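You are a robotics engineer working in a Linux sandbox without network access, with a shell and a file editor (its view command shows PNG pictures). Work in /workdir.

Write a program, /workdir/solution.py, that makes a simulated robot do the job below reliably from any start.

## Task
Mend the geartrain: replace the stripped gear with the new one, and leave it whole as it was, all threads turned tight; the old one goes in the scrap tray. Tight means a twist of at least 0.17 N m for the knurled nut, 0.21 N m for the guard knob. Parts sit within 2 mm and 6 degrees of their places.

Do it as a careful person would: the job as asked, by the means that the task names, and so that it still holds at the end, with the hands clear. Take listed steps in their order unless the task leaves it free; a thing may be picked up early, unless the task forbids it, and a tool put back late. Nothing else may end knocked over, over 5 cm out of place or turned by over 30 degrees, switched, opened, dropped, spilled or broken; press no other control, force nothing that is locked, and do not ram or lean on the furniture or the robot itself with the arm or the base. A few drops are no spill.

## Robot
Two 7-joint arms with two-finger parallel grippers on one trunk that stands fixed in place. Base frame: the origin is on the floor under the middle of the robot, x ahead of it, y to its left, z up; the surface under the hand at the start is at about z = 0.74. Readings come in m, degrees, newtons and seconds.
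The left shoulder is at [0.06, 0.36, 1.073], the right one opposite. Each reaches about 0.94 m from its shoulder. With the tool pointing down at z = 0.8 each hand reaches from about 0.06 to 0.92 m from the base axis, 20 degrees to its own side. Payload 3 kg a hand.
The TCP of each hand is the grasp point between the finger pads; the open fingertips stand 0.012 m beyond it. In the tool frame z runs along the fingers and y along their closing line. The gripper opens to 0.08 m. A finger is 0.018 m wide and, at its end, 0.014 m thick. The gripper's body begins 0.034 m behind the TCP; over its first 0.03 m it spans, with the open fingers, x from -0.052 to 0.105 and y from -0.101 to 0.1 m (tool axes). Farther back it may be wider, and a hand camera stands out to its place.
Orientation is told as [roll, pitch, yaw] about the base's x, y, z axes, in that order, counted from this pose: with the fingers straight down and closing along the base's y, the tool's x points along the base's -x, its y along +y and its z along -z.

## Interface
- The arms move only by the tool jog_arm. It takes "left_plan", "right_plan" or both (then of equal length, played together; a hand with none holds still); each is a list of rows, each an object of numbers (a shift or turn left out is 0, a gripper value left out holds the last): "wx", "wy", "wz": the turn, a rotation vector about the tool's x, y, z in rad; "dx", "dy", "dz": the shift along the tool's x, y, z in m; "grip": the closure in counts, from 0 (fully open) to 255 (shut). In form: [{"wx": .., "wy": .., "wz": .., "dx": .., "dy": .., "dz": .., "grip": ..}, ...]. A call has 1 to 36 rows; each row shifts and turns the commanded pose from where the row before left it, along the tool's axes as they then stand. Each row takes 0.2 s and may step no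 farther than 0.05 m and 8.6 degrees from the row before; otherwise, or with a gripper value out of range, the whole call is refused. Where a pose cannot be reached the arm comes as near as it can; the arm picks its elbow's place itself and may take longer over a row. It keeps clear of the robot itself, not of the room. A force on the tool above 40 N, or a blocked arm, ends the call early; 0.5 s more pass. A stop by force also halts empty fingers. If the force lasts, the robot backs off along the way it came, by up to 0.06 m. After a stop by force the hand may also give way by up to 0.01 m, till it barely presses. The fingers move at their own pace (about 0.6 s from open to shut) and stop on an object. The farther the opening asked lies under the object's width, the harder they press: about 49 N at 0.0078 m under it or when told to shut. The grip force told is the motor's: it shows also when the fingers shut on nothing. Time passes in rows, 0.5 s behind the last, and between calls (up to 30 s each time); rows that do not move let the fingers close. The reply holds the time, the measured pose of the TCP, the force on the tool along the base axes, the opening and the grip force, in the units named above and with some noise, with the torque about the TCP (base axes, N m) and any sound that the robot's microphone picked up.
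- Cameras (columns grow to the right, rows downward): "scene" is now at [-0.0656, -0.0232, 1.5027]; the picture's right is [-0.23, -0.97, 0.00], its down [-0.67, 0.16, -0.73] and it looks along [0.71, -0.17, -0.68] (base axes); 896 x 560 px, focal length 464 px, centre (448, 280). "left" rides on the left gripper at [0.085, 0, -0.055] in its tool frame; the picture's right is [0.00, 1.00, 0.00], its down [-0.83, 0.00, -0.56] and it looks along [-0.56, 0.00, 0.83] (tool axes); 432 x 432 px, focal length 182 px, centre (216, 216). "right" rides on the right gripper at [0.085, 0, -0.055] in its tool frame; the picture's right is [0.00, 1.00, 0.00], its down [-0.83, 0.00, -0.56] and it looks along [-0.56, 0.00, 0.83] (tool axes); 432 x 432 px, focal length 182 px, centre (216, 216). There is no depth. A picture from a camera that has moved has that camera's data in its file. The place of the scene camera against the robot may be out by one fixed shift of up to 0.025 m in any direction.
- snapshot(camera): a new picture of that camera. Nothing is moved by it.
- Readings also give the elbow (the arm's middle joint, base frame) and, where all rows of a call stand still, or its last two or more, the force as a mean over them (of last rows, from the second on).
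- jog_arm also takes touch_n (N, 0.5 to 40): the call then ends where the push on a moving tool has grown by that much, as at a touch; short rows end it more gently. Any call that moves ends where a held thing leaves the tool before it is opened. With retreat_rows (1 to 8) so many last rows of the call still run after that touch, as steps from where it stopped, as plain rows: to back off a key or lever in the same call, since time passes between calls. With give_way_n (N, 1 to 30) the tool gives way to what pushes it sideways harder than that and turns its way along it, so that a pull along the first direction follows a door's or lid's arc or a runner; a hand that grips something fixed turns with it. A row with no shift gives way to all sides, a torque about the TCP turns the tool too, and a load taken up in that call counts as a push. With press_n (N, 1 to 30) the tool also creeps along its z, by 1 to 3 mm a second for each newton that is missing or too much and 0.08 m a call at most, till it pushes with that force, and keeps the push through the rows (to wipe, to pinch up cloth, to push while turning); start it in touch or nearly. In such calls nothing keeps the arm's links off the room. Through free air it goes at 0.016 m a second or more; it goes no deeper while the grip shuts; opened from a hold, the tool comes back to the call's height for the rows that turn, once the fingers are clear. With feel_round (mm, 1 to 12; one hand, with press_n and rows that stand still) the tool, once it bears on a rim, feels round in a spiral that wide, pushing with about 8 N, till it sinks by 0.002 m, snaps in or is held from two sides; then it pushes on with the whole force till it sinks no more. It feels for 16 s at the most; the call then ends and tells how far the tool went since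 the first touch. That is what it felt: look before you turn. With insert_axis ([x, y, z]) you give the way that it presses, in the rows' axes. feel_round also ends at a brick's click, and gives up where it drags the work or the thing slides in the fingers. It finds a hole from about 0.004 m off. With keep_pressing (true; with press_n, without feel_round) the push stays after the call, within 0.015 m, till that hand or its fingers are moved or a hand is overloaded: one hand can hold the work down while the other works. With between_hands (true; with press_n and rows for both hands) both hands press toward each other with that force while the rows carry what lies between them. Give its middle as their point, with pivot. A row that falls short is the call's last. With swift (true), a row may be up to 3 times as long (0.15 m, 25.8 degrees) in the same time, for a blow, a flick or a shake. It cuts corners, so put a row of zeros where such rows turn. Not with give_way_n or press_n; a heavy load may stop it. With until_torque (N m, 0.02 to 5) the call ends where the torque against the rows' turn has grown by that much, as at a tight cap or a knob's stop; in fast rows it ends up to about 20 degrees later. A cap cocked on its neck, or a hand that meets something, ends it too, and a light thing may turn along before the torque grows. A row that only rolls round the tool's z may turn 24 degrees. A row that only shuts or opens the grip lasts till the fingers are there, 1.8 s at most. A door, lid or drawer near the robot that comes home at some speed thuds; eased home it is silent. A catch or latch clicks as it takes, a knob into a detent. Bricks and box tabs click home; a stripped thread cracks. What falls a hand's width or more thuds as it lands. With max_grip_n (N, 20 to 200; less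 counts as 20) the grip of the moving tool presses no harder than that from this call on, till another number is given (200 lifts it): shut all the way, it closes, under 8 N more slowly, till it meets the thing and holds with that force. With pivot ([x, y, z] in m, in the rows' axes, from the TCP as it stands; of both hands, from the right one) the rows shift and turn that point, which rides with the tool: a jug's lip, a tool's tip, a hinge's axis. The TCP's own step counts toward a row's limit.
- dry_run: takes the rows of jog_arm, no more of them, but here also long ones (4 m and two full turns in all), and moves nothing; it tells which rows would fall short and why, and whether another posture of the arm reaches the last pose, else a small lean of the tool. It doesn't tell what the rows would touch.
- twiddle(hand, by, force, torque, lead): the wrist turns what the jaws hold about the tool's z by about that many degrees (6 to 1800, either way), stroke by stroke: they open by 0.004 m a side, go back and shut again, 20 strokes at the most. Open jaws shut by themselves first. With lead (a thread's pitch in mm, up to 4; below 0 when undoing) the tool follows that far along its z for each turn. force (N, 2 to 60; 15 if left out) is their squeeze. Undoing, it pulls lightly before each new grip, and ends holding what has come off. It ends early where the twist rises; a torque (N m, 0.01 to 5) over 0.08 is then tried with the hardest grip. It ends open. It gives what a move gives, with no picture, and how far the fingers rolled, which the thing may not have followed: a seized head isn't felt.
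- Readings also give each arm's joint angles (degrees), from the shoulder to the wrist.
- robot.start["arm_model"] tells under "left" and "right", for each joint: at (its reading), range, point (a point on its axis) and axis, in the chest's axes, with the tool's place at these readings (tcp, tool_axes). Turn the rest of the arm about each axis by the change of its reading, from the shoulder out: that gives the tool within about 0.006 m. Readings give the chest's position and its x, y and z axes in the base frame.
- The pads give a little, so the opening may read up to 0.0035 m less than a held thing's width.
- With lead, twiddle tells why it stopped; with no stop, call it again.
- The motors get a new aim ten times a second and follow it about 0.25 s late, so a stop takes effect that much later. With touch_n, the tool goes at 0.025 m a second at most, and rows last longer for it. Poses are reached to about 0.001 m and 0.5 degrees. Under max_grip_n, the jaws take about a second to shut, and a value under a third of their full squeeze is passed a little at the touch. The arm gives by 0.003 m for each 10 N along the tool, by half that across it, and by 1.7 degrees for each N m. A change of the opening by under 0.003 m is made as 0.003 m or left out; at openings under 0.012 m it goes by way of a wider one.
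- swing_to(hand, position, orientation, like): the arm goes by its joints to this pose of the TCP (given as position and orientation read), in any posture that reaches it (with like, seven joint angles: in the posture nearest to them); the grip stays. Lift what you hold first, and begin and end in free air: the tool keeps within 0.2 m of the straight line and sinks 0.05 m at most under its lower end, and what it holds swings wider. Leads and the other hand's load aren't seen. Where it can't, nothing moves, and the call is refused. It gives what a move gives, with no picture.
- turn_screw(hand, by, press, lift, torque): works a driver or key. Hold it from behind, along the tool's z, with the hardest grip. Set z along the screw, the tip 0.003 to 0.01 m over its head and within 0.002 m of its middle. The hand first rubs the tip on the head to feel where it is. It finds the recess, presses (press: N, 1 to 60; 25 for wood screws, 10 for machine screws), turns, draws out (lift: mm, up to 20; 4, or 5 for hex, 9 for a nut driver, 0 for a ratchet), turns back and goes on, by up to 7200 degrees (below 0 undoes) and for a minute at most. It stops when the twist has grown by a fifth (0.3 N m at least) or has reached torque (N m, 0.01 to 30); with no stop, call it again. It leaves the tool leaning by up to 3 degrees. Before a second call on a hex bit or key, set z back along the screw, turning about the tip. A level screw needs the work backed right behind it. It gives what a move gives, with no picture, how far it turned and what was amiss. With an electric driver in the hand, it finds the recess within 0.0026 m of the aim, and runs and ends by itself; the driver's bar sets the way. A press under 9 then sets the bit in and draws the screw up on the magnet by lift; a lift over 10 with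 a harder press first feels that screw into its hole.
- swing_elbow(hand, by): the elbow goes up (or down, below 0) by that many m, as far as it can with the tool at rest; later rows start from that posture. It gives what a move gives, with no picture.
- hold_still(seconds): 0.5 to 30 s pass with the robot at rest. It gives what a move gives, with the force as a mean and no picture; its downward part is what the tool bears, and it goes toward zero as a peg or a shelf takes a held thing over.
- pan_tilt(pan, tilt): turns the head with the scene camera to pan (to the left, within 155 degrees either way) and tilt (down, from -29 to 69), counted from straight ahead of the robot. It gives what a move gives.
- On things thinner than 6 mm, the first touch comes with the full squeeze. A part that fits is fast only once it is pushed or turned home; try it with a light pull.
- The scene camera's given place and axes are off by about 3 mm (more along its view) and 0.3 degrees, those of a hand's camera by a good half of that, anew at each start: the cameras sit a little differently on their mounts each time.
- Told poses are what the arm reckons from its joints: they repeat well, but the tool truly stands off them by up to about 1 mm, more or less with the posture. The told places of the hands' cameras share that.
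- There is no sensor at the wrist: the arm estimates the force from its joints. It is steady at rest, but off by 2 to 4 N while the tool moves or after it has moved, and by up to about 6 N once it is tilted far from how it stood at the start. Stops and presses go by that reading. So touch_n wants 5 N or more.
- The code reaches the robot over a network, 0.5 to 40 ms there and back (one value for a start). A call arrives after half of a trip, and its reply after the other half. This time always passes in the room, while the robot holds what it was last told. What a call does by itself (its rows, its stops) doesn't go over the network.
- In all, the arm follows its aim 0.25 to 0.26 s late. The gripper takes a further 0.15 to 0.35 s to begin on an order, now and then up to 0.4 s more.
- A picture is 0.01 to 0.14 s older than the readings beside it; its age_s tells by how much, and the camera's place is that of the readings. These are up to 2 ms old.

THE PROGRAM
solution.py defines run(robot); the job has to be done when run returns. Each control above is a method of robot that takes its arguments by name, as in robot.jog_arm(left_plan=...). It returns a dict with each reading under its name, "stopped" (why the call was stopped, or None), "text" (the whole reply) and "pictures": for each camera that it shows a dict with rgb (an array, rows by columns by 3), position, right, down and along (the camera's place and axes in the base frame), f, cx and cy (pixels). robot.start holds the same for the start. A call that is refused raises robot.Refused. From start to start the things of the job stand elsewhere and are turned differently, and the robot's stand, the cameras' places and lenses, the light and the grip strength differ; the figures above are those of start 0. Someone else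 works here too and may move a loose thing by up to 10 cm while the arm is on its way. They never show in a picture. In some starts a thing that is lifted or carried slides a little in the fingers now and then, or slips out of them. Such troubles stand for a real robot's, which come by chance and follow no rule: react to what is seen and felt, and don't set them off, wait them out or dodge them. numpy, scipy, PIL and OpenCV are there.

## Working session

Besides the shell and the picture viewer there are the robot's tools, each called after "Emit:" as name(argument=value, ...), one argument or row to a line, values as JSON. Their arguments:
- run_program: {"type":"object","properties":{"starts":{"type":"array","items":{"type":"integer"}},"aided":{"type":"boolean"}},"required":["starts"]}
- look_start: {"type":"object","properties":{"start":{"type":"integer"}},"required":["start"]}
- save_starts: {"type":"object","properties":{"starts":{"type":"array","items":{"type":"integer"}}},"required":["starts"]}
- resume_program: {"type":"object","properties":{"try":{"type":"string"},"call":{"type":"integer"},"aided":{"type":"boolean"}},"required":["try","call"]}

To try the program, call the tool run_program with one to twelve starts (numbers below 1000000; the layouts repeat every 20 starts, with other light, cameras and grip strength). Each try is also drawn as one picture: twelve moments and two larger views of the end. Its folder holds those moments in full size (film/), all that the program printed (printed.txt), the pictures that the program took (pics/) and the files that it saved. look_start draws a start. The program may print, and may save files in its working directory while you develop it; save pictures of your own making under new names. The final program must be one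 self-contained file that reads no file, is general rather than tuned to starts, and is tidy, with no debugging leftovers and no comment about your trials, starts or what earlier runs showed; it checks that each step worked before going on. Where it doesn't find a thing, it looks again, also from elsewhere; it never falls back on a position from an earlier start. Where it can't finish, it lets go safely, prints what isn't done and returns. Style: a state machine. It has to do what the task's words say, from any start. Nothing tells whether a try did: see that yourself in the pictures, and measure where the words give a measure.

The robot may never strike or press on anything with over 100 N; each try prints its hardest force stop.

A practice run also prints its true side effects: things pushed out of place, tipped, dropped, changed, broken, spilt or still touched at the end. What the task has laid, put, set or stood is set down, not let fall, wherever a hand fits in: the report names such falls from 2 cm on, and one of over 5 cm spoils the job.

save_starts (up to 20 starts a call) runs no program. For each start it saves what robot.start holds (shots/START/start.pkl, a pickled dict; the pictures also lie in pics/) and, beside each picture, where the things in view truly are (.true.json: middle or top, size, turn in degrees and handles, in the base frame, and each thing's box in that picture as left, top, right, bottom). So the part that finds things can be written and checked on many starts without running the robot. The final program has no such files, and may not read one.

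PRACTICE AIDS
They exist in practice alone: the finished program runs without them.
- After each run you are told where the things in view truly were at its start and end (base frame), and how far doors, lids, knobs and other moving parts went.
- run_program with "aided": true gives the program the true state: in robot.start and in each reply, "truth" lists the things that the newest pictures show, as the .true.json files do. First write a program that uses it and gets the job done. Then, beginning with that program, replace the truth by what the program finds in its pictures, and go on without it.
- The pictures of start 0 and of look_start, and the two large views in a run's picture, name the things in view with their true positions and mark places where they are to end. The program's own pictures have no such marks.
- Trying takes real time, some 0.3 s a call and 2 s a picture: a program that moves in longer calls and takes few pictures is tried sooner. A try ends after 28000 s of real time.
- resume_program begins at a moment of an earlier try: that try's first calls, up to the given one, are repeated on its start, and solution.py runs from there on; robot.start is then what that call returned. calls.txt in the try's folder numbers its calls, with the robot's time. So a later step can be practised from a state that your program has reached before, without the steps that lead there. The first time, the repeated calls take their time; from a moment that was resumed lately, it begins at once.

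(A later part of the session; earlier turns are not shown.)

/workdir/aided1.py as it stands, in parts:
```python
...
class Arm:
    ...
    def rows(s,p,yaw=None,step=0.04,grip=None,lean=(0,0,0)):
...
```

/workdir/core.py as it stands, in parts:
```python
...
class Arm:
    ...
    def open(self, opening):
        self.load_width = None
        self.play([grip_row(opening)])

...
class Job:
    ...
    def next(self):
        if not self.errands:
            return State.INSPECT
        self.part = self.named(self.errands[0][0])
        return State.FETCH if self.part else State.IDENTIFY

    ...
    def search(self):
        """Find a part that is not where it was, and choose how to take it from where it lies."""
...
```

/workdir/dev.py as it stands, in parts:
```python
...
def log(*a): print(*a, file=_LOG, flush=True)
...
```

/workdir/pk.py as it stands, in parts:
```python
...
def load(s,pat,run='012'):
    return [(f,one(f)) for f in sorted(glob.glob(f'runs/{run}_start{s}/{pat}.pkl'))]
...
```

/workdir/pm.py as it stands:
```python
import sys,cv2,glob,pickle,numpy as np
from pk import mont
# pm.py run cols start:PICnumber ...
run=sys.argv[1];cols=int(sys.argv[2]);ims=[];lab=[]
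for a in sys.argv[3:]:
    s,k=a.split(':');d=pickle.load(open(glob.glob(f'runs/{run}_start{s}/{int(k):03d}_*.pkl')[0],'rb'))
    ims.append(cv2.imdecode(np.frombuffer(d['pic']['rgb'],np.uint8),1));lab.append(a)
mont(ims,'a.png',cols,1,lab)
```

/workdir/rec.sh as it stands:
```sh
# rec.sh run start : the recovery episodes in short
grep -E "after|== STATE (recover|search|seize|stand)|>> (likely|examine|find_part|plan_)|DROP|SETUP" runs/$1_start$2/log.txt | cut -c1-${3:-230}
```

View /workdir/view/a.png

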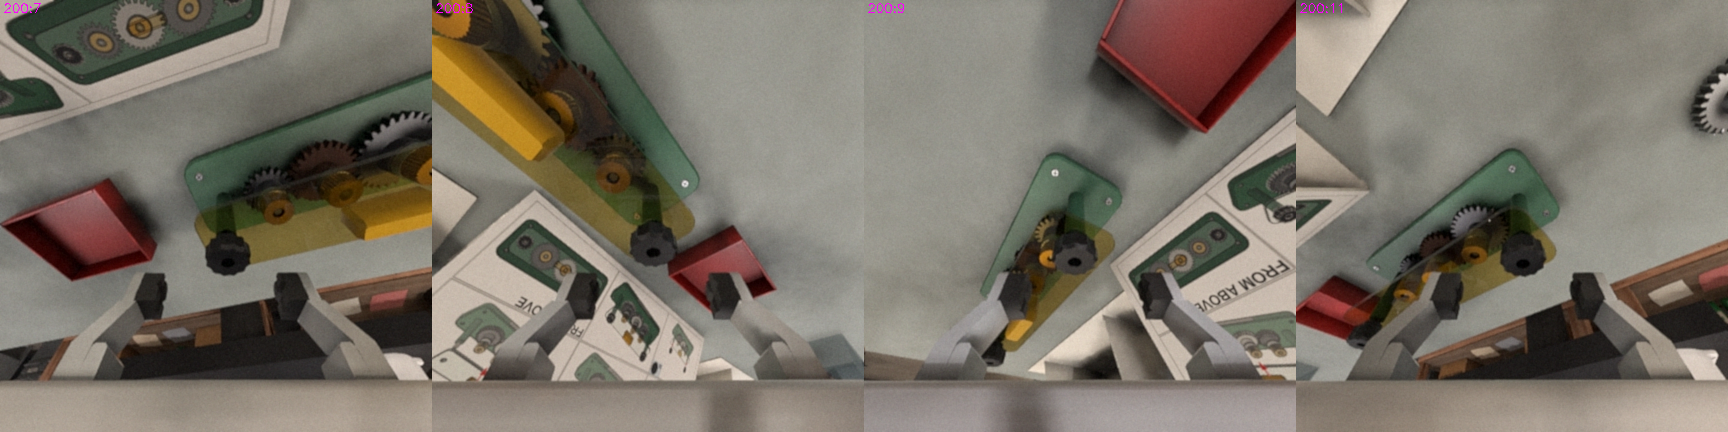

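```bash
cd /workdir && sh rec.sh 018 200 | tail -8; grep -E "TRUE gear guard" runs/018_start200/log.txt | tail -1; grep PIC runs/018_start200/log.txt | tail -7; echo; sh rec.sh 018 201 200 | grep -A70 "recover guard" | grep -v -E "likely|STATE search|examine" | tail -52
```

```text
DROP guard local [-0.0, 41.0] z 119
   > after State.RECOVER
== STATE recover guard
== STATE search guard
   >> likely_places [[0.523, -0.24]] cpu 0.2
   >> examine ['c [0.5228, -0.2399, 0.7632] axis [0.66, 0.09, -0.75] tilt 138 score 0.85'] cpu 1.9
   >> find_part c [0.5228, -0.2399, 0.7632] axis [0.66, 0.09, -0.75] tilt 138 score 0.85 cpu 2.1
== STATE seize guard
     TRUE gear guard [0.531, -0.239, 0.754] -83.0 135
318 PIC 53 look_over-look_round-likely_places t 525.3
321 PIC 54 look_over-look_round-likely_places t 530.2
324 PIC 55 look_over-look_round-likely_places t 535.2
327 PIC 56 look_over-look_round-examine t 537.6
330 PIC 57 look_over-look_round-examine t 541.5
333 PIC 58 look_over-look_round-examine t 545.5
336 PIC 59 look_over-look_round-examine t 549.4

== STATE seize guard
   >> plan_grip p [0.5103, 0.0037, 0.764] o [-0.0, -0.0, -16.0] w 0.0420 cpu 0.1
== STATE stand guard
   >> plan_release p [0.4748, -0.0105, 0.7601] o [0.0, -5.0, 0.0] cpu 0.1
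   >> find_part c [0.4778, -0.0104, 0.7462] axis [0.1, 0.0, 1.0] tilt 6 score 0.65 cpu 2.1
== STATE seize guard
   >> plan_grip p [0.4791, -0.0104, 0.7636] o [-0.0, -0.0, -0.0] w 0.0420 cpu 0.1
== STATE stand guard
   >> plan_release p [0.4752, -0.0099, 0.7608] o [0.0, -5.0, 0.0] cpu 0.1
   >> find_part c [0.4754, -0.0105, 0.746] axis [0.07, -0.0, 1.0] tilt 4 score 0.66 cpu 2.1
== STATE seize guard
   >> plan_grip p [0.4764, -0.0105, 0.7634] o [0.0, -0.0, 0.0] w 0.0420 cpu 0.1
== STATE stand guard
   >> plan_release p [0.475, -0.0097, 0.7606] o [0.0, -5.0, 0.0] cpu 0.1
   >> find_part c [0.4761, -0.01, 0.746] axis [0.12, 0.0, 0.99] tilt 7 score 0.67 cpu 2.1
== STATE seize guard
   >> plan_grip p [0.4781, -0.0099, 0.7634] o [-0.0, 5.0, 0.0] w 0.0420 cpu 0.1
== STATE stand guard
   >> plan_release p [0.4753, -0.0107, 0.761] o [0.0, 0.0, 0.0] cpu 0.1
   >> find_part c [0.4755, -0.0109, 0.7462] axis [0.13, 0.01, 0.99] tilt 8 score 0.67 cpu 2.0
== STATE seize guard
   >> plan_grip p [0.4777, -0.0108, 0.7636] o [-0.0, 5.0, -0.0] w 0.0420 cpu 0.1
== STATE stand guard
   >> plan_release p [0.4759, -0.0106, 0.7615] o [0.0, 0.0, 0.0] cpu 0.1
DROP guard local [20.0, 137.0] z 140
   > after State.RECOVER
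== STATE recover guard
   >> find_part c [0.4731, -0.0111, 0.7464] axis [0.11, 0.0, 0.99] tilt 6 score 0.66 cpu 1.8
== STATE seize guard
   >> plan_grip p [0.4745, -0.011, 0.7638] o [0.0, 0.0, 180.0] w 0.0420 cpu 0.1
== STATE stand guard
   >> plan_release p [0.4756, -0.0101, 0.7613] o [0.0, 5.0, 0.0] cpu 0.1
   >> find_part c [0.4772, -0.0094, 0.7461] axis [0.1, 0.0, 1.0] tilt 5 score 0.67 cpu 1.8
== STATE seize guard
   >> plan_grip p [0.4785, -0.0093, 0.7635] o [0.0, 0.0, 180.0] w 0.0420 cpu 0.1
== STATE stand guard
   >> plan_release p [0.4756, -0.0105, 0.7609] o [0.0, 5.0, 0.0] cpu 0.1
   >> find_part c [0.4768, -0.0108, 0.7459] axis [0.1, 0.0, 0.99] tilt 6 score 0.66 cpu 1.9
== STATE seize guard
   >> plan_grip p [0.4782, -0.0108, 0.7633] o [-0.0, -0.0, -0.0] w 0.0420 cpu 0.1
== STATE stand guard
   >> plan_release p [0.4747, -0.0101, 0.7603] o [0.0, -5.0, 0.0] cpu 0.1
   >> find_part c [0.4764, -0.0101, 0.7462] axis [0.09, -0.0, 1.0] tilt 5 score 0.66 cpu 1.9
== STATE seize guard
   >> plan_grip p [0.4776, -0.0101, 0.7636] o [0.0, -0.0, 0.0] w 0.0420 cpu 0.1
== STATE stand guard
   >> plan_release p [0.4753, -0.0099, 0.76] o [0.0, -5.0, 0.0] cpu 0.1
   >> find_part c [0.4764, -0.0096, 0.7466] axis [0.1, 0.0, 1.0] tilt 6 score 0.66 cpu 1.7
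== STATE seize guard
   >> plan_grip p [0.4777, -0.0095, 0.764] o [-0.0, -0.0, 0.0] w 0.0420 cpu 0.1
== STATE stand guard
   >> plan_release p [0.4751, -0.0107, 0.7604] o [0.0, -5.0, 0.0] cpu 0.1
```

```bash
cd /workdir && python3 - <<'E'
import re
L=open('runs/018_start201/log.txt').read().split('\n')
i=[k for k,l in enumerate(L) if 'STATE pick guard' in l][-1]
for l in L[i:i+16]: print(l[:200])
print([l for l in L if 'PIC' in l][-4:])
j=[k for k,l in enumerate(L) if 'DROP guard' in l][0]
print('\n'.join(l[:200] for l in L[j:j+90] if re.search('DROP|STATE|>>|TRUE',l)))
E
ls runs/018_start201/*.pkl | tail -4; python3 pm.py 018 4 200:56 200:57 200:58 200:59 $(ls runs/018_start201/*.pkl | tail -4 | sed -E 's/.*\/([0-9]+)_.*/201:\1/')
```

```text
== STATE pick guard
792 _play<open<pick t 1300.9 p [0.6148, -0.0222, 0.8338] o [-0.1, -0.1, 150.5] F [-1.6, -1.2, 1.5] Tz -0.08 w 0.0367 g 0.0   
   >> pick_yaw [73.7676, -0.0104] cpu 0.0
793 _play<travel<pick t 1304.0 p [0.5081, 0.0041, 0.8103] o [0.0, -0.2, 73.9] F [-0.7, -2.5, 0.2] Tz 0.07 w 0.0367 g 0.1   
795 PIC 146 sight-pick-_run_module_as_main t 1305.0
     TRUE gear guard [0.508, 0.004, 0.754] -106.0 0
   >> pick_yaw [73.7817, -0.0105] cpu 0.0
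   > after State.RECOVER
== STATE recover guard
796 _play<shift<recover t 1307.0 p [0.5085, 0.0041, 0.8357] o [-0.1, 0.3, 74.0] F [-0.5, -0.6, -0.8] Tz -0.07 w 0.0367 g 0.1   
== STATE search guard
797 _play<open<search t 1308.6 p [0.5085, 0.0041, 0.8357] o [-0.1, 0.3, 74.0] F [-0.6, -0.4, -0.6] Tz -0.07 w 0.0798 g 0.0   
798 _play<travel<look_over t 1312.3 p [0.5289, 0.0037, 0.9504] o [0.1, 0.0, 177.7] F [-0.1, -0.7, -0.2] Tz -0.07 w 0.0798 g 0.0   
800 PIC 147 look_over-look_round-likely_places t 1313.3
     TRUE gear guard [0.508, 0.004, 0.754] -106.0 0
801 _play<travel<look_over t 1317.3 p [0.5004, -0.0145, 0.9508] o [0.0, 0.0, 68.8] F [0.0, 0.8, 1.2] Tz -0.05 w 0.0798 g 0.1   
['1160 PIC 213 look_over-look_round-examine t 1899.2', '1163 PIC 214 look_over-look_round-examine t 1903.2', '1166 PIC 215 look_over-look_round-examine t 1907.1', '1169 PIC 216 look_over-look_round-examine t 1911.1']
DROP guard local [1.0, 124.0] z 72
== STATE recover guard
== STATE search guard
     TRUE gear guard [0.491, -0.031, 0.754] -90.0 0
     TRUE gear guard [0.491, -0.031, 0.754] -90.0 0
     TRUE gear guard [0.491, -0.031, 0.754] -90.0 0
   >> likely_places [[0.485, -0.032]] cpu 0.2
     TRUE gear guard [0.491, -0.031, 0.754] -90.0 0
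     TRUE gear guard [0.491, -0.031, 0.754] -90.0 0
     TRUE gear guard [0.491, -0.031, 0.754] -90.0 0
     TRUE gear guard [0.491, -0.031, 0.754] -90.0 0
   >> examine ['c [0.4919, -0.0318, 0.7467] axis [0.11, 0.0, 0.99] tilt 6 score 0.67'] cpu 1.9
   >> find_part c [0.4919, -0.0318, 0.7467] axis [0.11, 0.0, 0.99] tilt 6 score 0.67 cpu 2.1
== STATE seize guard
   >> plan_grip p [0.4934, -0.0317, 0.7641] o [-0.0, -0.0, 0.0] w 0.0420 cpu 0.1
== STATE stand guard
   >> plan_release p [0.4747, -0.0104, 0.7607] o [0.0, -5.0, 0.0] cpu 0.1
== STATE search guard
     TRUE gear guard [0.476, -0.01, 0.754] -90.0 0
     TRUE gear guard [0.476, -0.01, 0.754] -90.0 0
     TRUE gear guard [0.476, -0.01, 0.754] -90.0 0
   >> likely_places [[0.473, -0.012]] cpu 0.2
     TRUE gear guard [0.476, -0.01, 0.754] -90.0 0
     TRUE gear guard [0.476, -0.01, 0.754] -90.0 0
     TRUE gear guard [0.476, -0.01, 0.754] -90.0 0
     TRUE gear guard [0.476, -0.01, 0.754] -90.0 0
   >> examine ['c [0.4769, -0.0106, 0.7457] axis [0.08, -0.0, 1.0] tilt 5 score 0.67'] cpu 1.7
   >> find_part c [0.4769, -0.0106, 0.7457] axis [0.08, -0.0, 1.0] tilt 5 score 0.67 cpu 1.9
   >> pick_yaw [90.2152, 0.0071] cpu 0.0
== STATE pick guard
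runs/018_start201/213_look_over-look_round-examine.pkl
runs/018_start201/214_look_over-look_round-examine.pkl
runs/018_start201/215_look_over-look_round-examine.pkl
runs/018_start201/216_look_over-look_round-examine.pkl
```

View /workdir/view/a.png

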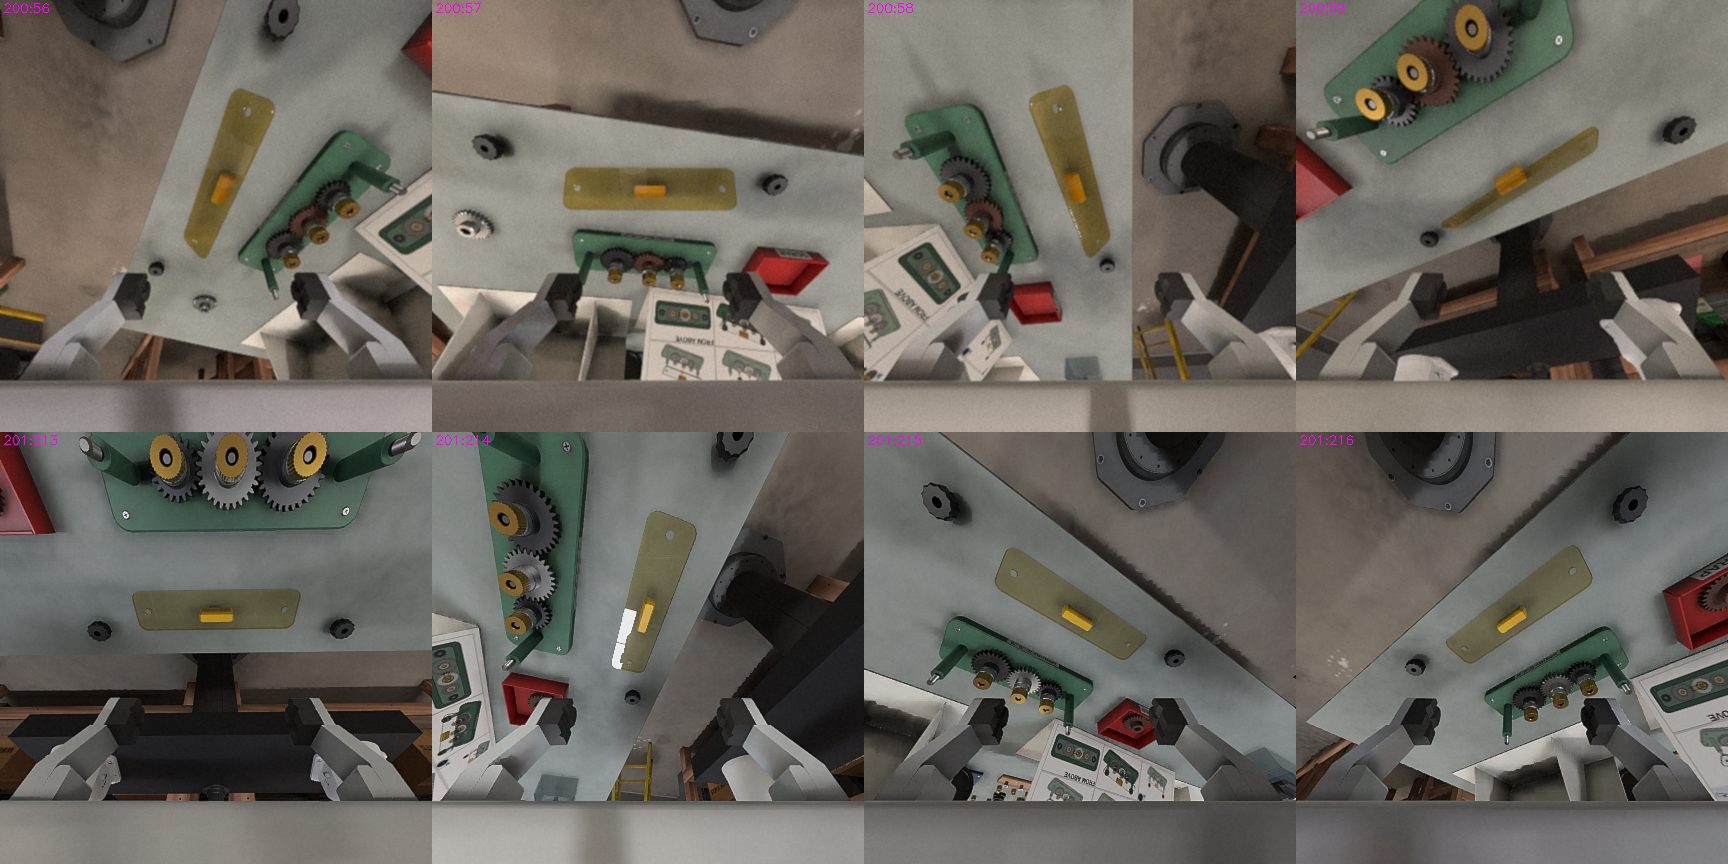

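```bash
cd /workdir && sh rec.sh 018 210 170 | grep -v -E "likely|STATE (search|recover)|examine|after"; python3 - <<'E'
import glob,pickle,numpy as np
last=None
for f in sorted(glob.glob('/workdir/runs/018_start210/*.pkl')):
    d=pickle.load(open(f,'rb'))
    for t in d['truth'] or []:
        if 'pump' in t['name']:
            c=(t['centre'],t['yaw'])
            if c!=last: print(f[-45:],t['name'],c,t.get('size'))
            last=c
E
```

```text
DROP left knob local [96.0, 62.0] z 115
   >> find_part c [0.5969, 0.0113, 0.75] axis [0.06, 0.1, 0.99] tilt 7 score 0.66 cpu 5.4
== STATE seize left knob
   >> plan_grip p [0.5904, 0.0097, 0.7595] o [-0.0, 45.0, -165.0] w 0.0292 cpu 1.6
== STATE stand left knob
   >> plan_release p [0.5132, -0.0086, 0.76] o [0.0, 45.0, 165.0] cpu 0.1
   >> find_part c [0.5205, -0.0104, 0.7496] axis [0.1, -0.06, 0.99] tilt 7 score 0.64 cpu 2.6
DROP stripped gear local [8.0, 59.0] z 85
   >> find_part c [0.5887, -0.0729, 0.7506] axis [0.01, -0.0, 1.0] tilt 1 score 0.56 cpu 6.4
DROP new gear local [-302.0, 81.0] z 62
   >> find_part c [0.584, -0.3812, 0.7506] axis [0.09, 0.01, 1.0] tilt 5 score 0.49 cpu 62.7
DROP nut local [210.0, 145.0] z 51
   >> find_part c [0.5208, 0.13, 0.7465] axis [0.05, 0.01, 1.0] tilt 3 score 0.68 cpu 13.4
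DROP guard local [2.0, 110.0] z 84
   >> find_part c [0.5566, -0.0792, 0.7456] axis [0.12, 0.0, 0.99] tilt 7 score 0.58 cpu 2.0
== STATE seize guard
   >> plan_grip p [0.5586, -0.0791, 0.763] o [-0.0, 5.0, 0.0] w 0.0420 cpu 0.1
== STATE stand guard
   >> plan_release p [0.5747, -0.3605, 0.7605] o [0.0, 0.0, -0.0] cpu 0.1
   >> find_part c [0.5748, -0.3605, 0.7429] axis [-0.02, 0.01, 1.0] tilt 1 score 0.62 cpu 2.1
DROP right knob local [-159.0, 108.0] z 69
   >> find_part c [0.5314, -0.2733, 0.7492] axis [-0.04, 0.03, -1.0] tilt 177 score 0.66 cpu 2.6
== STATE seize right knob
   >> plan_grip p [0.5286, -0.2713, 0.756] o [0.0, -20.0, -35.0] w 0.0284 cpu 1.1
== STATE stand right knob
   >> plan_release p [0.5194, -0.2672, 0.7709] o [0.0, 60.0, 150.0] cpu 0.1
   >> find_part c [0.5001, -0.2572, 0.7496] axis [0.06, -0.03, 1.0] tilt 4 score 0.66 cpu 2.1
8_start210/002_survey-_run_module_as_main.pkl pump leaflet ([0.916, -0.3, 0.873], 90.0) [0.42, 0.193, 0.265]
start210/079_look_over-look_round-examine.pkl pump leaflet ([0.942, -0.25, 0.873], 83.0) [0.42, 0.193, 0.265]
start210/080_look_over-look_round-examine.pkl pump leaflet ([0.942, -0.165, 0.873], 86.0) [0.42, 0.193, 0.265]
start210/105_look_over-look_round-examine.pkl pump leaflet ([0.944, -0.169, 0.873], 86.0) [0.42, 0.193, 0.265]
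```

View /workdir/runs/018_start210/film.png

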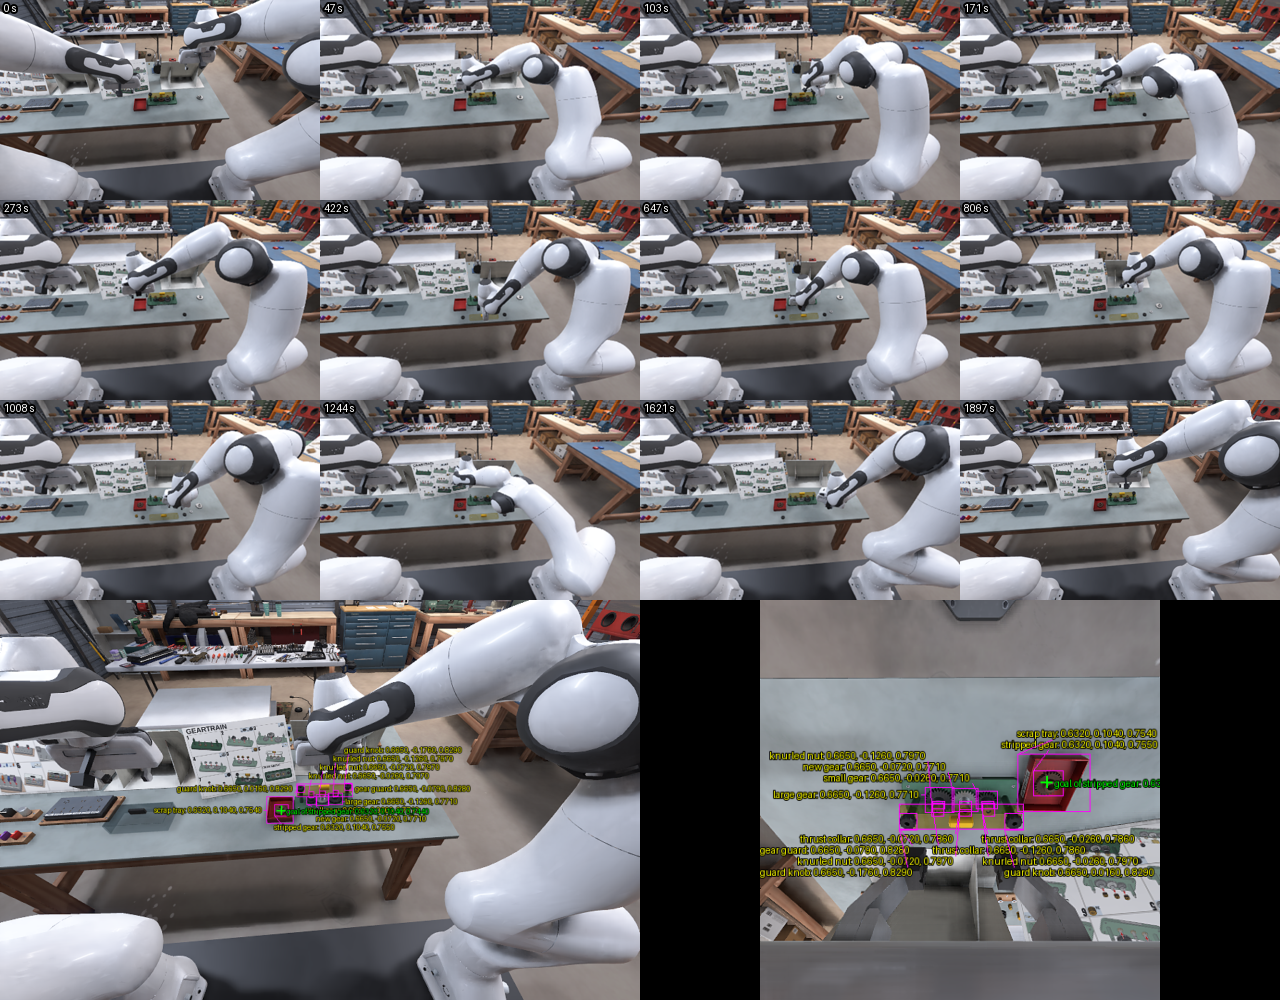

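```bash
cd /workdir && cat > exs.py <<'E'
import sys,re,glob,numpy as np
# scores of true and false first poses in each examine
run=sys.argv[1];rows=[]
for f in sorted(glob.glob(f'runs/{run}_start*/log.txt')):
    s=f.split('start')[1].split('/')[0];true=None;name=None;k=0
    for l in open(f):
        if l.startswith('== STATE search'): name=l.split('search ')[1].strip();k=0;true=None
        m=re.search(r'TRUE .* \[(.*)\] (\S+) (\S+)',l)
        if m: true=(np.array(eval(m[1])),m[3])
        if '>> examine' in l:
            k+=1;ps=re.findall(r'c \[(.*?)\] axis \[.*?\] tilt (\d+) score ([\d.]+)',l)
            rows.append((name,s,k,[(np.array(eval(c)),int(t),float(sc)) for c,t,sc in ps],true))
        if '>> find_part' in l: rows.append((name,s,'end',l,true))
from collections import defaultdict
T=defaultdict(list);Fa=defaultdict(list);cur=[]
for r in rows:
    if r[2]!='end': cur.append(r);continue
    c=np.array(eval(re.search(r'c \[(.*?)\]',r[3])[1]));n=r[0].split()[-1] if 'gear' not in r[0] else r[0]
    T[n].append(f"{re.search(r'score ([\d.]+)',r[3])[1]}/{len(cur)}")
    for q in cur:
        for p in q[3]:
            if np.linalg.norm(p[0]-c)>0.015: Fa[n].append(p[2])
    cur=[]
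for n in T: print(n,'TRUE',' '.join(sorted(T[n])),'\n    FALSE',sorted(Fa[n])[::-1][:10])
E
python3 exs.py 018; grep -A400 "DROP new gear" runs/018_start210/log.txt | grep -E ">> (likely|examine)" | cut -c1-330 | head -12
```

```text
knob TRUE 0.53/2 0.57/1 0.60/1 0.62/1 0.63/1 0.64/1 0.64/1 0.65/1 0.65/1 0.66/1 0.66/1 0.66/1 0.66/1 0.67/1 0.69/1 0.70/1 0.70/1 0.71/1 0.71/1 0.71/2 0.72/1 0.72/1 0.74/1 0.74/1 0.74/1 0.74/1 0.75/1 0.75/1 0.75/1 0.76/1 0.76/1 0.76/1 0.77/1 0.78/1 0.79/1 
    FALSE [0.33]
guard TRUE 0.57/1 0.57/1 0.58/1 0.58/1 0.58/1 0.59/1 0.60/1 0.60/1 0.61/1 0.62/1 0.63/1 0.64/1 0.65/1 0.66/1 0.66/1 0.66/1 0.66/1 0.66/1 0.67/1 0.67/1 0.67/1 0.67/1 0.67/1 0.67/1 0.82/1 0.85/1 
    FALSE []
collar TRUE 0.77/1 0.77/1 0.77/2 0.78/2 0.78/4 0.79/2 0.79/2 0.82/1 
    FALSE [0.41, 0.39, 0.38, 0.37, 0.37, 0.36, 0.34, 0.34, 0.34, 0.31]
new gear TRUE 0.40/8 0.49/16 0.54/1 0.54/3 0.56/4 0.57/1 0.58/1 0.58/2 0.60/1 
    FALSE [0.45, 0.45, 0.45, 0.42, 0.37, 0.36, 0.36, 0.35, 0.34, 0.33]
nut TRUE 0.68/5 0.75/2 0.86/2 0.87/1 0.87/6 0.88/1 0.88/1 0.88/2 0.89/1 0.89/5 
    FALSE [0.46, 0.41, 0.39, 0.39, 0.38, 0.38, 0.37, 0.36, 0.36, 0.35]
stripped gear TRUE 0.50/4 0.51/1 0.55/1 0.56/2 0.57/1 0.60/1 0.62/2 
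    FALSE [0.34, 0.31, 0.31, 0.29, 0.16]
   >> likely_places [[0.665, -0.08], [0.804, 0.011], [0.838, -0.115], [0.665, 0.01], [0.665, -0.17], [0.823, 0.067], [0.496, 0.122], [0.484, -0.261], [0.688, 0.169], [0.5, -0.079], [0.577, 0.179], [0.812, 0.123], [0.5, 0.001], [0.5, -0.159], [0.63, 0.096], [0.632, 0.103], [0.567, -0.364]] cpu 0.3
   >> examine ['c [0.6186, -0.1071, 0.7692] axis [-0.98, 0.08, -0.17] tilt 100 score 0.26', 'c [0.6186, -0.1107, 0.7719] axis [-0.99, -0.01, -0.1] tilt 96 score 0.26'] cpu 6.2
   >> examine ['c [0.799, 0.0645, 0.769] axis [-0.85, -0.23, -0.47] tilt 118 score 0.26', 'c [0.8172, 0.0597, 0.7591] axis [0.86, -0.14, -0.49] tilt 119 score 0.26'] cpu 3.0
   >> examine ['c [0.8615, -0.0921, 0.7608] axis [0.88, -0.07, -0.47] tilt 118 score 0.18', 'c [0.8587, -0.1047, 0.7516] axis [-0.54, 0.35, -0.76] tilt 140 score 0.13'] cpu 1.1
   >> examine ['c [0.6328, 0.0375, 0.7764] axis [-0.06, -0.91, -0.42] tilt 115 score 0.45', 'c [0.635, 0.0365, 0.7783] axis [-0.06, -0.91, -0.42] tilt 115 score 0.42'] cpu 7.8
   >> examine ['c [0.6158, -0.1471, 0.7852] axis [-0.99, 0.05, 0.14] tilt 82 score 0.28', 'c [0.626, -0.1415, 0.77] axis [0.99, -0.01, -0.17] tilt 100 score 0.27'] cpu 7.3
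   >> examine ['c [0.8133, 0.0997, 0.764] axis [-0.89, -0.17, -0.43] tilt 115 score 0.31', 'c [0.8129, 0.0999, 0.7632] axis [-0.89, -0.15, -0.43] tilt 115 score 0.31'] cpu 5.8
   >> examine ['c [0.4873, 0.104, 0.7588] axis [0.74, 0.1, -0.67] tilt 132 score 0.18', 'c [0.5229, 0.098, 0.7546] axis [-0.43, -0.64, -0.64] tilt 130 score 0.17'] cpu 2.2
   >> examine ['c [0.5143, -0.2683, 0.755] axis [-0.36, 0.59, -0.72] tilt 136 score 0.14', 'c [0.4841, -0.2535, 0.7564] axis [0.71, -0.05, -0.7] tilt 134 score 0.14'] cpu 1.2
   >> examine ['c [0.6998, 0.1171, 0.7585] axis [0.92, 0.02, -0.38] tilt 112 score 0.35', 'c [0.6552, 0.1671, 0.764] axis [0.03, 0.88, -0.48] tilt 118 score 0.26'] cpu 3.0
   >> examine ['c [0.5106, -0.0915, 0.7675] axis [1.0, 0.02, 0.06] tilt 87 score 0.28', 'c [0.5106, -0.0913, 0.7678] axis [1.0, -0.01, 0.09] tilt 85 score 0.28'] cpu 2.5
   >> examine ['c [0.603, 0.1698, 0.7608] axis [-0.01, 0.93, -0.37] tilt 112 score 0.22', 'c [0.5888, 0.1658, 0.7677] axis [-0.11, -0.87, -0.48] tilt 119 score 0.21'] cpu 1.9
```

```bash
cd /workdir && grep -H "find_part" runs/018_*/log.txt | grep -E "score 0\.(4|5[0-4])" | cut -c1-140; cat > ctx.sh <<'E'
# ctx.sh run start pattern nth before after
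n=$(grep -n -E "$3" runs/$1_start$2/log.txt | sed -n "$4p" | cut -d: -f1)
sed -n "$((n-$5)),$((n+$6))p" runs/$1_start$2/log.txt | grep -v " PIC " | sed -E 's/_play<//; s/<_run_module_as_main//; s/np.float64//g; s/ Tz \S+//; s/the commanded.*//' | uniq | cut -c1-${7:-170}
E
cat runs/018_start202/printed.txt; sh ctx.sh 018 202 "> after" 1 8 1; echo; sh ctx.sh 018 202 "> after" 3 14 1;  echo; sh ctx.sh 018 202 "> after" 8 14 1
```

```text
runs/018_start203/log.txt:   >> find_part c [0.5621, -0.3537, 0.7503] axis [0.07, -0.02, 1.0] tilt 4 score 0.54 cpu 3.0
runs/018_start205/log.txt:   >> find_part c [0.7599, -0.3625, 0.7506] axis [0.01, -0.02, 1.0] tilt 2 score 0.54 cpu 12.7
runs/018_start206/log.txt:   >> find_part c [0.6415, -0.1718, 0.7856] axis [-0.86, -0.06, 0.51] tilt 59 score 0.40 cpu 32.5
runs/018_start210/log.txt:   >> find_part c [0.584, -0.3812, 0.7506] axis [0.09, 0.01, 1.0] tilt 5 score 0.49 cpu 62.7
runs/018_start211/log.txt:   >> find_part c [0.6393, -0.1722, 0.8301] axis [0.15, -0.02, 0.99] tilt 9 score 0.53 cpu 8.8
runs/018_start211/log.txt:   >> find_part c [0.5246, -0.3715, 0.7511] axis [0.04, 0.03, 1.0] tilt 3 score 0.51 cpu 2.5
runs/018_start211/log.txt:   >> find_part c [0.5247, -0.3693, 0.7507] axis [0.04, -0.0, 1.0] tilt 2 score 0.50 cpu 12.4
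Park the left knob: something lies where it was to be set down.
Park the guard: it slipped out of the fingers.
Stand the guard: it slipped out of the fingers.
Park the nut: it slipped out of the fingers.
Scrap the stripped gear: it slipped out of the fingers.
Fit the new gear: it slipped out of the fingers.
Fit the guard: it slipped out of the fingers.
Seize the guard: it slipped out of the fingers.
The geartrain is mended and the stripped gear is in the scrap tray.
   > seen_in_hand [-0.0011, 0.0]
132 shift<lift_off t 245.7 p [0.7149, -0.0848, 0.8558] o [0.3, 0.0, 163.0] F [0.2, 3.2, -1.2] w 0.0286 g 44.9   
== STATE park left knob
   > free_spot (array([ 0.57019639, -0.04077285]), (20.0))
133 travel<park t 250.7 p [0.57, -0.0415, 0.8093] o [-0.3, 0.1, 20.2] F [-0.8, 0.9, -2.5] w 0.0286 g 45.1   
134 shift<feel_down t 253.7 p [0.5695, -0.0415, 0.764] o [-0.3, 0.0, 20.3] F [0.3, 1.0, -1.1] w 0.0286 g 44.9 {'touch_n': 7}  
135 shift<feel_down t 254.9 p [0.5696, -0.0413, 0.7607] o [-0.3, 0.1, 20.3] F [-0.1, 1.4, -0.3] w 0.0286 g 44.8 {'touch_n': 7} stopped in row 4: changed by as much as was
136 shift<feel_down t 256.2 p [0.5698, -0.0412, 0.7607] o [0.1, -0.1, 20.2] F [-0.2, 2.0, -2.5] w 0.0286 g 45.3 {'touch_n': 7} stopped in row 3: changed by as much as was
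   > after State.RECOVER
== STATE recover left knob

   >> plan_grip p [0.6335, -0.2033, 0.7624] o [0.0, -10.0, 0.0] w 0.0420 cpu 0.1
180 travel<seize t 331.2 p [0.6309, -0.2035, 0.9412] o [0.0, -0.2, -0.1] F [-1.1, 1.5, -1.2] w 0.0796 g 0.0   
181 open<seize t 332.4 p [0.6309, -0.2035, 0.9411] o [0.0, -0.2, -0.1] F [-1.0, 1.5, -1.2] w 0.0556 g 0.1   
182 move<keep_axes t 333.3 p [0.6312, -0.2032, 0.9411] o [0.1, -9.9, -0.1] F [0.9, 1.0, -1.9] w 0.0556 g 0.1   
183 move<seize t 340.6 p [0.6325, -0.203, 0.776] o [0.1, -9.9, -0.1] F [-0.7, 0.9, -1.1] w 0.0556 g 0.0 {'touch_n': 12}  
184 shift<seize t 342.2 p [0.6346, -0.2033, 0.7624] o [0.1, -9.9, -0.1] F [-0.1, 1.2, -0.8] w 0.0556 g 0.1 {'touch_n': 9}  
185 shut<seize t 343.8 p [0.6347, -0.2028, 0.7624] o [0.1, -9.9, -0.1] F [-0.9, 1.3, 0.1] w 0.0436 g 44.8   
186 shift<seize t 345.8 p [0.6346, -0.2032, 0.7878] o [0.1, -9.9, -0.1] F [0.0, 1.0, -3.2] w 0.0436 g 44.2 {'touch_n': 15}  
187 move<straighten t 348.5 p [0.6339, -0.2035, 0.9418] o [0.1, -9.8, -0.1] F [-0.3, 1.6, -2.5] w 0.0436 g 45.3   
188 move<keep_axes t 349.4 p [0.6339, -0.2029, 0.9424] o [-0.1, 0.0, -0.1] F [0.6, 1.3, -1.7] w 0.0436 g 44.8   
== STATE stand guard
   >> plan_release p [0.5747, -0.3503, 0.7637] o [0.0, -10.0, -0.0] cpu 0.1
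189 stand t 351.7 p [0.575, -0.3507, 0.9405] o [0.0, -0.1, -0.1] F [0.2, 1.7, -0.9] w 0.0436 g 45.4   
190 move<keep_axes t 352.6 p [0.5748, -0.3508, 0.9414] o [0.2, -10.0, -0.1] F [-0.3, 1.3, -1.3] w 0.0083 g 0.0  stopped in row 2: the held thing left the tool; 
   > after State.RECOVER
== STATE recover guard

     TRUE gear guard [0.635, -0.303, 0.754] -90.0 0
   >> examine ['c [0.6351, -0.3039, 0.7425] axis [-0.01, 0.0, 1.0] tilt 1 score 0.60'] cpu 1.9
   >> find_part c [0.6351, -0.3039, 0.7425] axis [-0.01, 0.0, 1.0] tilt 1 score 0.60 cpu 2.1
   >> pick_yaw [90.3513, -0.0279] cpu 0.0
== STATE seize guard
   >> plan_grip p [0.6349, -0.3039, 0.76] o [-0.0, -0.0, 0.0] w 0.0420 cpu 0.1
591 travel<seize t 976.5 p [0.6344, -0.3033, 0.9411] o [0.2, 0.3, 0.0] F [-0.7, 0.7, -2.4] w 0.0796 g 0.1   
592 open<seize t 977.7 p [0.6344, -0.3033, 0.9411] o [0.2, 0.3, 0.0] F [-0.7, 0.7, -2.4] w 0.0556 g 0.1   
593 move<keep_axes t 978.4 p [0.6344, -0.3037, 0.9409] o [-0.1, 0.0, 0.3] F [-1.5, -0.7, -3.4] w 0.0556 g 0.1   
594 move<seize t 985.8 p [0.635, -0.3045, 0.7704] o [-0.2, 0.0, 0.4] F [-0.9, 1.1, -1.9] w 0.0556 g 0.1 {'touch_n': 12}  
595 shift<seize t 987.1 p [0.6348, -0.3042, 0.7593] o [-0.2, 0.0, 0.4] F [0.0, 1.1, -2.2] w 0.0556 g 0.1 {'touch_n': 9}  
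596 shut<seize t 988.7 p [0.6347, -0.3044, 0.7594] o [-0.1, -0.1, 0.3] F [-1.0, 0.2, -2.7] w 0.0437 g 44.5   
597 shift<seize t 990.7 p [0.6349, -0.3041, 0.7843] o [-0.1, 0.0, 0.3] F [1.0, -0.1, -2.9] w 0.0437 g 44.9 {'touch_n': 15}  
598 move<straighten t 991.7 p [0.6345, -0.304, 0.8291] o [-0.1, -0.4, 0.4] F [-0.7, 2.0, -0.4] w 0.0126 g 0.1  stopped in row 4: the held thing left the tool; 
   > after State.RECOVER
== STATE recover guard
```

```bash
cd /workdir && sh ctx.sh 018 211 "> after" 3 16 1; echo; sh ctx.sh 018 211 "> after" 6 12 5;  echo; sh ctx.sh 018 206 "> after" 2 12 1
```

```text
     TRUE guard knob [0.585, 0.04, 0.749] -122.0 0
248 travel<look_over t 433.6 p [0.57, 0.054, 0.8749] o [0.0, 0.0, -40.7] F [-2.2, -1.1, 0.7] w 0.0798 g 0.1   
     TRUE guard knob [0.585, 0.04, 0.749] -122.0 0
   >> examine ['c [0.5845, 0.0396, 0.7497] axis [0.12, 0.05, 0.99] tilt 7 score 0.75', 'c [0.5841, 0.0408, 0.7547] axis [0.1, -0.14, -0.99] tilt 170 score 0.51'] cpu 4.3
   >> find_part c [0.5845, 0.0396, 0.7497] axis [0.12, 0.05, 0.99] tilt 7 score 0.75 cpu 4.6
   >> pick_yaw [-5.0, 0.0005] cpu 0.0
== STATE pick left knob
251 open<pick t 439.9 p [0.5701, 0.0539, 0.8749] o [0.0, 0.0, -40.7] F [-2.2, -1.1, 0.7] w 0.0507 g 0.1   
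   >> pick_yaw [-5.0, 0.0005] cpu 0.0
252 travel<pick t 441.8 p [0.5846, 0.0399, 0.8206] o [-0.1, 0.0, -4.7] F [-1.5, -1.4, -0.2] w 0.0507 g 0.1   
     TRUE guard knob [0.585, 0.04, 0.749] -122.0 0
   > spot_part (0.6369290351867676, array([0.58526647, 0.0398729 ]))
   >> pick_yaw [-5.0, -0.0003] cpu 0.0
   > after State.RECOVER
== STATE recover left knob

     TRUE stripped gear [0.628, -0.081, 0.768] -101.0 7
553 travel<look_over t 943.0 p [0.5958, -0.0476, 0.8583] o [0.0, 0.0, -49.7] F [-1.7, -1.8, -0.1] w 0.0798 g 0.0   
     TRUE stripped gear [0.628, -0.081, 0.768] -101.0 7
   >> examine ['c [0.6278, -0.0802, 0.7679] axis [-0.09, -0.01, 1.0] tilt 5 score 0.62', 'c [0.6266, -0.0776, 0.7677] axis [-0.01, -0.25, 0.97] tilt 15 score 0.44'] cpu 4
   >> find_part c [0.6278, -0.0802, 0.7679] axis [-0.09, -0.01, 1.0] tilt 5 score 0.62 cpu 7.2
== STATE seize stripped gear
   >> plan_grip p [0.6283, -0.0802, 0.7717] o [0.0, -0.0, 90.0] w 0.0524 cpu 2.6
556 travel<seize t 955.8 p [0.6283, -0.0806, 0.8962] o [0.3, 0.0, 89.9] F [-1.4, -1.4, 1.2] w 0.0798 g 0.0   
557 open<seize t 957.0 p [0.6283, -0.0806, 0.8962] o [0.3, 0.0, 89.9] F [-1.4, -1.5, 1.2] w 0.0666 g 0.0   
558 move<keep_axes t 957.7 p [0.6283, -0.0806, 0.8962] o [0.3, 0.0, 89.9] F [-1.3, -1.6, 1.2] w 0.0666 g 0.1   
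559 move<seize t 962.1 p [0.6286, -0.0798, 0.8128] o [-0.4, -0.2, 89.9] F [-3.4, -0.7, 3.5] w 0.0666 g 0.1 {'touch_n': 12} stopped in row 20: changed by as much as was as
   > after State.RECOVER
== STATE recover stripped gear
560 shift<recover t 964.0 p [0.6284, -0.0807, 0.8381] o [-0.3, -0.2, 89.9] F [-2.1, -0.7, -0.2] w 0.0666 g 0.1   
561 move<straighten t 965.3 p [0.6282, -0.0805, 0.8965] o [-0.3, -0.2, 89.9] F [-1.8, -0.3, -0.4] w 0.0666 g 0.0   
562 move<keep_axes t 966.0 p [0.6285, -0.0802, 0.896] o [0.3, 0.3, 89.9] F [-0.9, -0.6, -1.4] w 0.0666 g 0.1   
== STATE search stripped gear

112 travel<look_over t 196.7 p [0.5666, -0.2622, 0.8412] o [-0.1, -0.2, -69.2] F [-0.9, -1.8, 1.7] w 0.0798 g 0.0   
     TRUE guard knob [0.573, -0.276, 0.755] -89.0 90
   >> examine ['c [0.5728, -0.2763, 0.7548] axis [-1.0, 0.0, -0.06] tilt 93 score 0.63', 'c [0.572, -0.2743, 0.756] axis [-1.0, -0.04, 0.01] tilt 89 score 0.47'] cpu 2.5
   >> find_part c [0.5728, -0.2763, 0.7548] axis [-1.0, 0.0, -0.06] tilt 93 score 0.63 cpu 2.8
== STATE seize right knob
   >> plan_grip p [0.5662, -0.2779, 0.7634] o [11.0, -25.0, -4.0] w 0.0283 cpu 1.0
115 travel<seize t 203.8 p [0.5611, -0.2801, 0.8962] o [-0.2, 0.0, -4.2] F [0.8, -0.3, 0.0] w 0.0798 g 0.0   
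116 open<seize t 205.0 p [0.5609, -0.2801, 0.8965] o [-0.2, 0.0, -4.2] F [0.4, -0.8, -0.4] w 0.0428 g 0.1   
117 move<keep_axes t 206.5 p [0.5608, -0.2801, 0.896] o [11.1, -24.6, -3.9] F [1.2, -0.4, 2.7] w 0.0428 g 0.0   
118 move<seize t 212.1 p [0.5624, -0.2785, 0.7736] o [11.1, -24.5, -3.9] F [1.6, -0.3, 2.1] w 0.0428 g 0.0 {'touch_n': 12}  
119 shift<seize t 213.6 p [0.5654, -0.2774, 0.768] o [11.2, -24.5, -3.9] F [1.7, 0.5, 1.9] w 0.0428 g 0.1 {'touch_n': 9} stopped in row 4: changed by as much as was asked
   > after State.RECOVER
== STATE recover right knob
```

```bash
cd /workdir && sed -i 's/Fa\[n\].append(p\[2\])/Fa[n].append((p[2],p[1]))/' exs.py && python3 exs.py 018 | grep FALSE | cut -c1-200; python3 - <<'E'
import re,glob
for f in sorted(glob.glob('/workdir/runs/018_start*/log.txt')):
    L=open(f).read().split('\n');out=[]
    for k,l in enumerate(L):
        if l.startswith('DROP'):
            t=next((x for x in L[k:] if '>> find_part' in x),None)
            m=re.search(r'local \[(.*), (.*)\] z (\d+)',l)
            out.append(f"{l.split()[1][:4]}{l.split()[2][:1]} v{float(m[2]):.0f} z{m[3]} t{re.search(r'tilt (\d+)',t)[1]}")
    print(f[-11:-8],' | '.join(out))
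E
cat w9.py
```

```text
    FALSE [(0.33, 16)]
    FALSE []
    FALSE [(0.41, 9), (0.39, 53), (0.38, 13), (0.37, 90), (0.37, 45), (0.36, 42), (0.34, 80), (0.34, 74), (0.34, 69), (0.31, 78)]
    FALSE [(0.45, 115), (0.45, 101), (0.45, 83), (0.42, 115), (0.37, 94), (0.36, 115), (0.36, 91), (0.35, 112), (0.34, 113), (0.33, 117)]
    FALSE [(0.46, 52), (0.41, 33), (0.39, 49), (0.39, 32), (0.38, 49), (0.38, 34), (0.37, 40), (0.36, 78), (0.36, 48), (0.35, 30)]
    FALSE [(0.34, 109), (0.31, 111), (0.31, 111), (0.29, 109), (0.16, 104)]
200 righk v89 z80 t176 | leftk v89 z70 t6 | guarl v41 z119 t138
201 leftk v115 z70 t176 | guarl v124 z72 t6 | colll v59 z75 t3 | newg v80 z69 t1 | colll v80 z69 t1 | nutl v80 z71 t2 | guarl v137 z140 t6
202 guarl v80 z96 t1 | strig v81 z69 t1 | newg v145 z62 t2 | guarl v80 z69 t1
203 righk v80 z103 t4 | guarl v110 z84 t0 | nutl v79 z69 t2 | colll v80 z70 t2 | strig v81 z68 t2 | newg v80 z69 t2 | colll v80 z69 t2 | nutl v152 z51 t2 | leftk v144 z70 t88
205 righk v80 z105 t45 | colll v31 z86 t2 | newg v-44 z69 t2 | colll v79 z69 t1 | nutl v79 z70 t1 | guarl v119 z72 t0 | righk v116 z69 t48 | leftk v80 z92 t1
206 righk v73 z116 t93 | nutl v74 z74 t89 | newg v27 z97 t59 | nutl v81 z57 t3 | righk v80 z104 t2 | leftk v80 z104 t89
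210 leftk v62 z115 t7 | strig v59 z85 t1 | newg v81 z62 t5 | nutl v145 z51 t3 | guarl v110 z84 t7 | righk v108 z69 t177
211 righk v12 z116 t9 | leftk v80 z105 t7 | nutl v79 z70 t1 | strig v28 z96 t5 | colll v89 z69 t3 | guarl v55 z121 t14 | righk v141 z59 t7
from w8 import *
W=[(2,'nut'),(2,'collar'),(3,'left knob'),(4,'nut'),(8,'left knob'),(14,'right knob'),(16,'left knob'),(8,'collar'),(18,'collar'),(1,'right knob'),(3,'right knob'),(12,'stripped gear')]
with Pool(2) as p: print(*p.map(go,[e for e in drops() if (e['s'],e['name']) in W],1),sep='\n')
```

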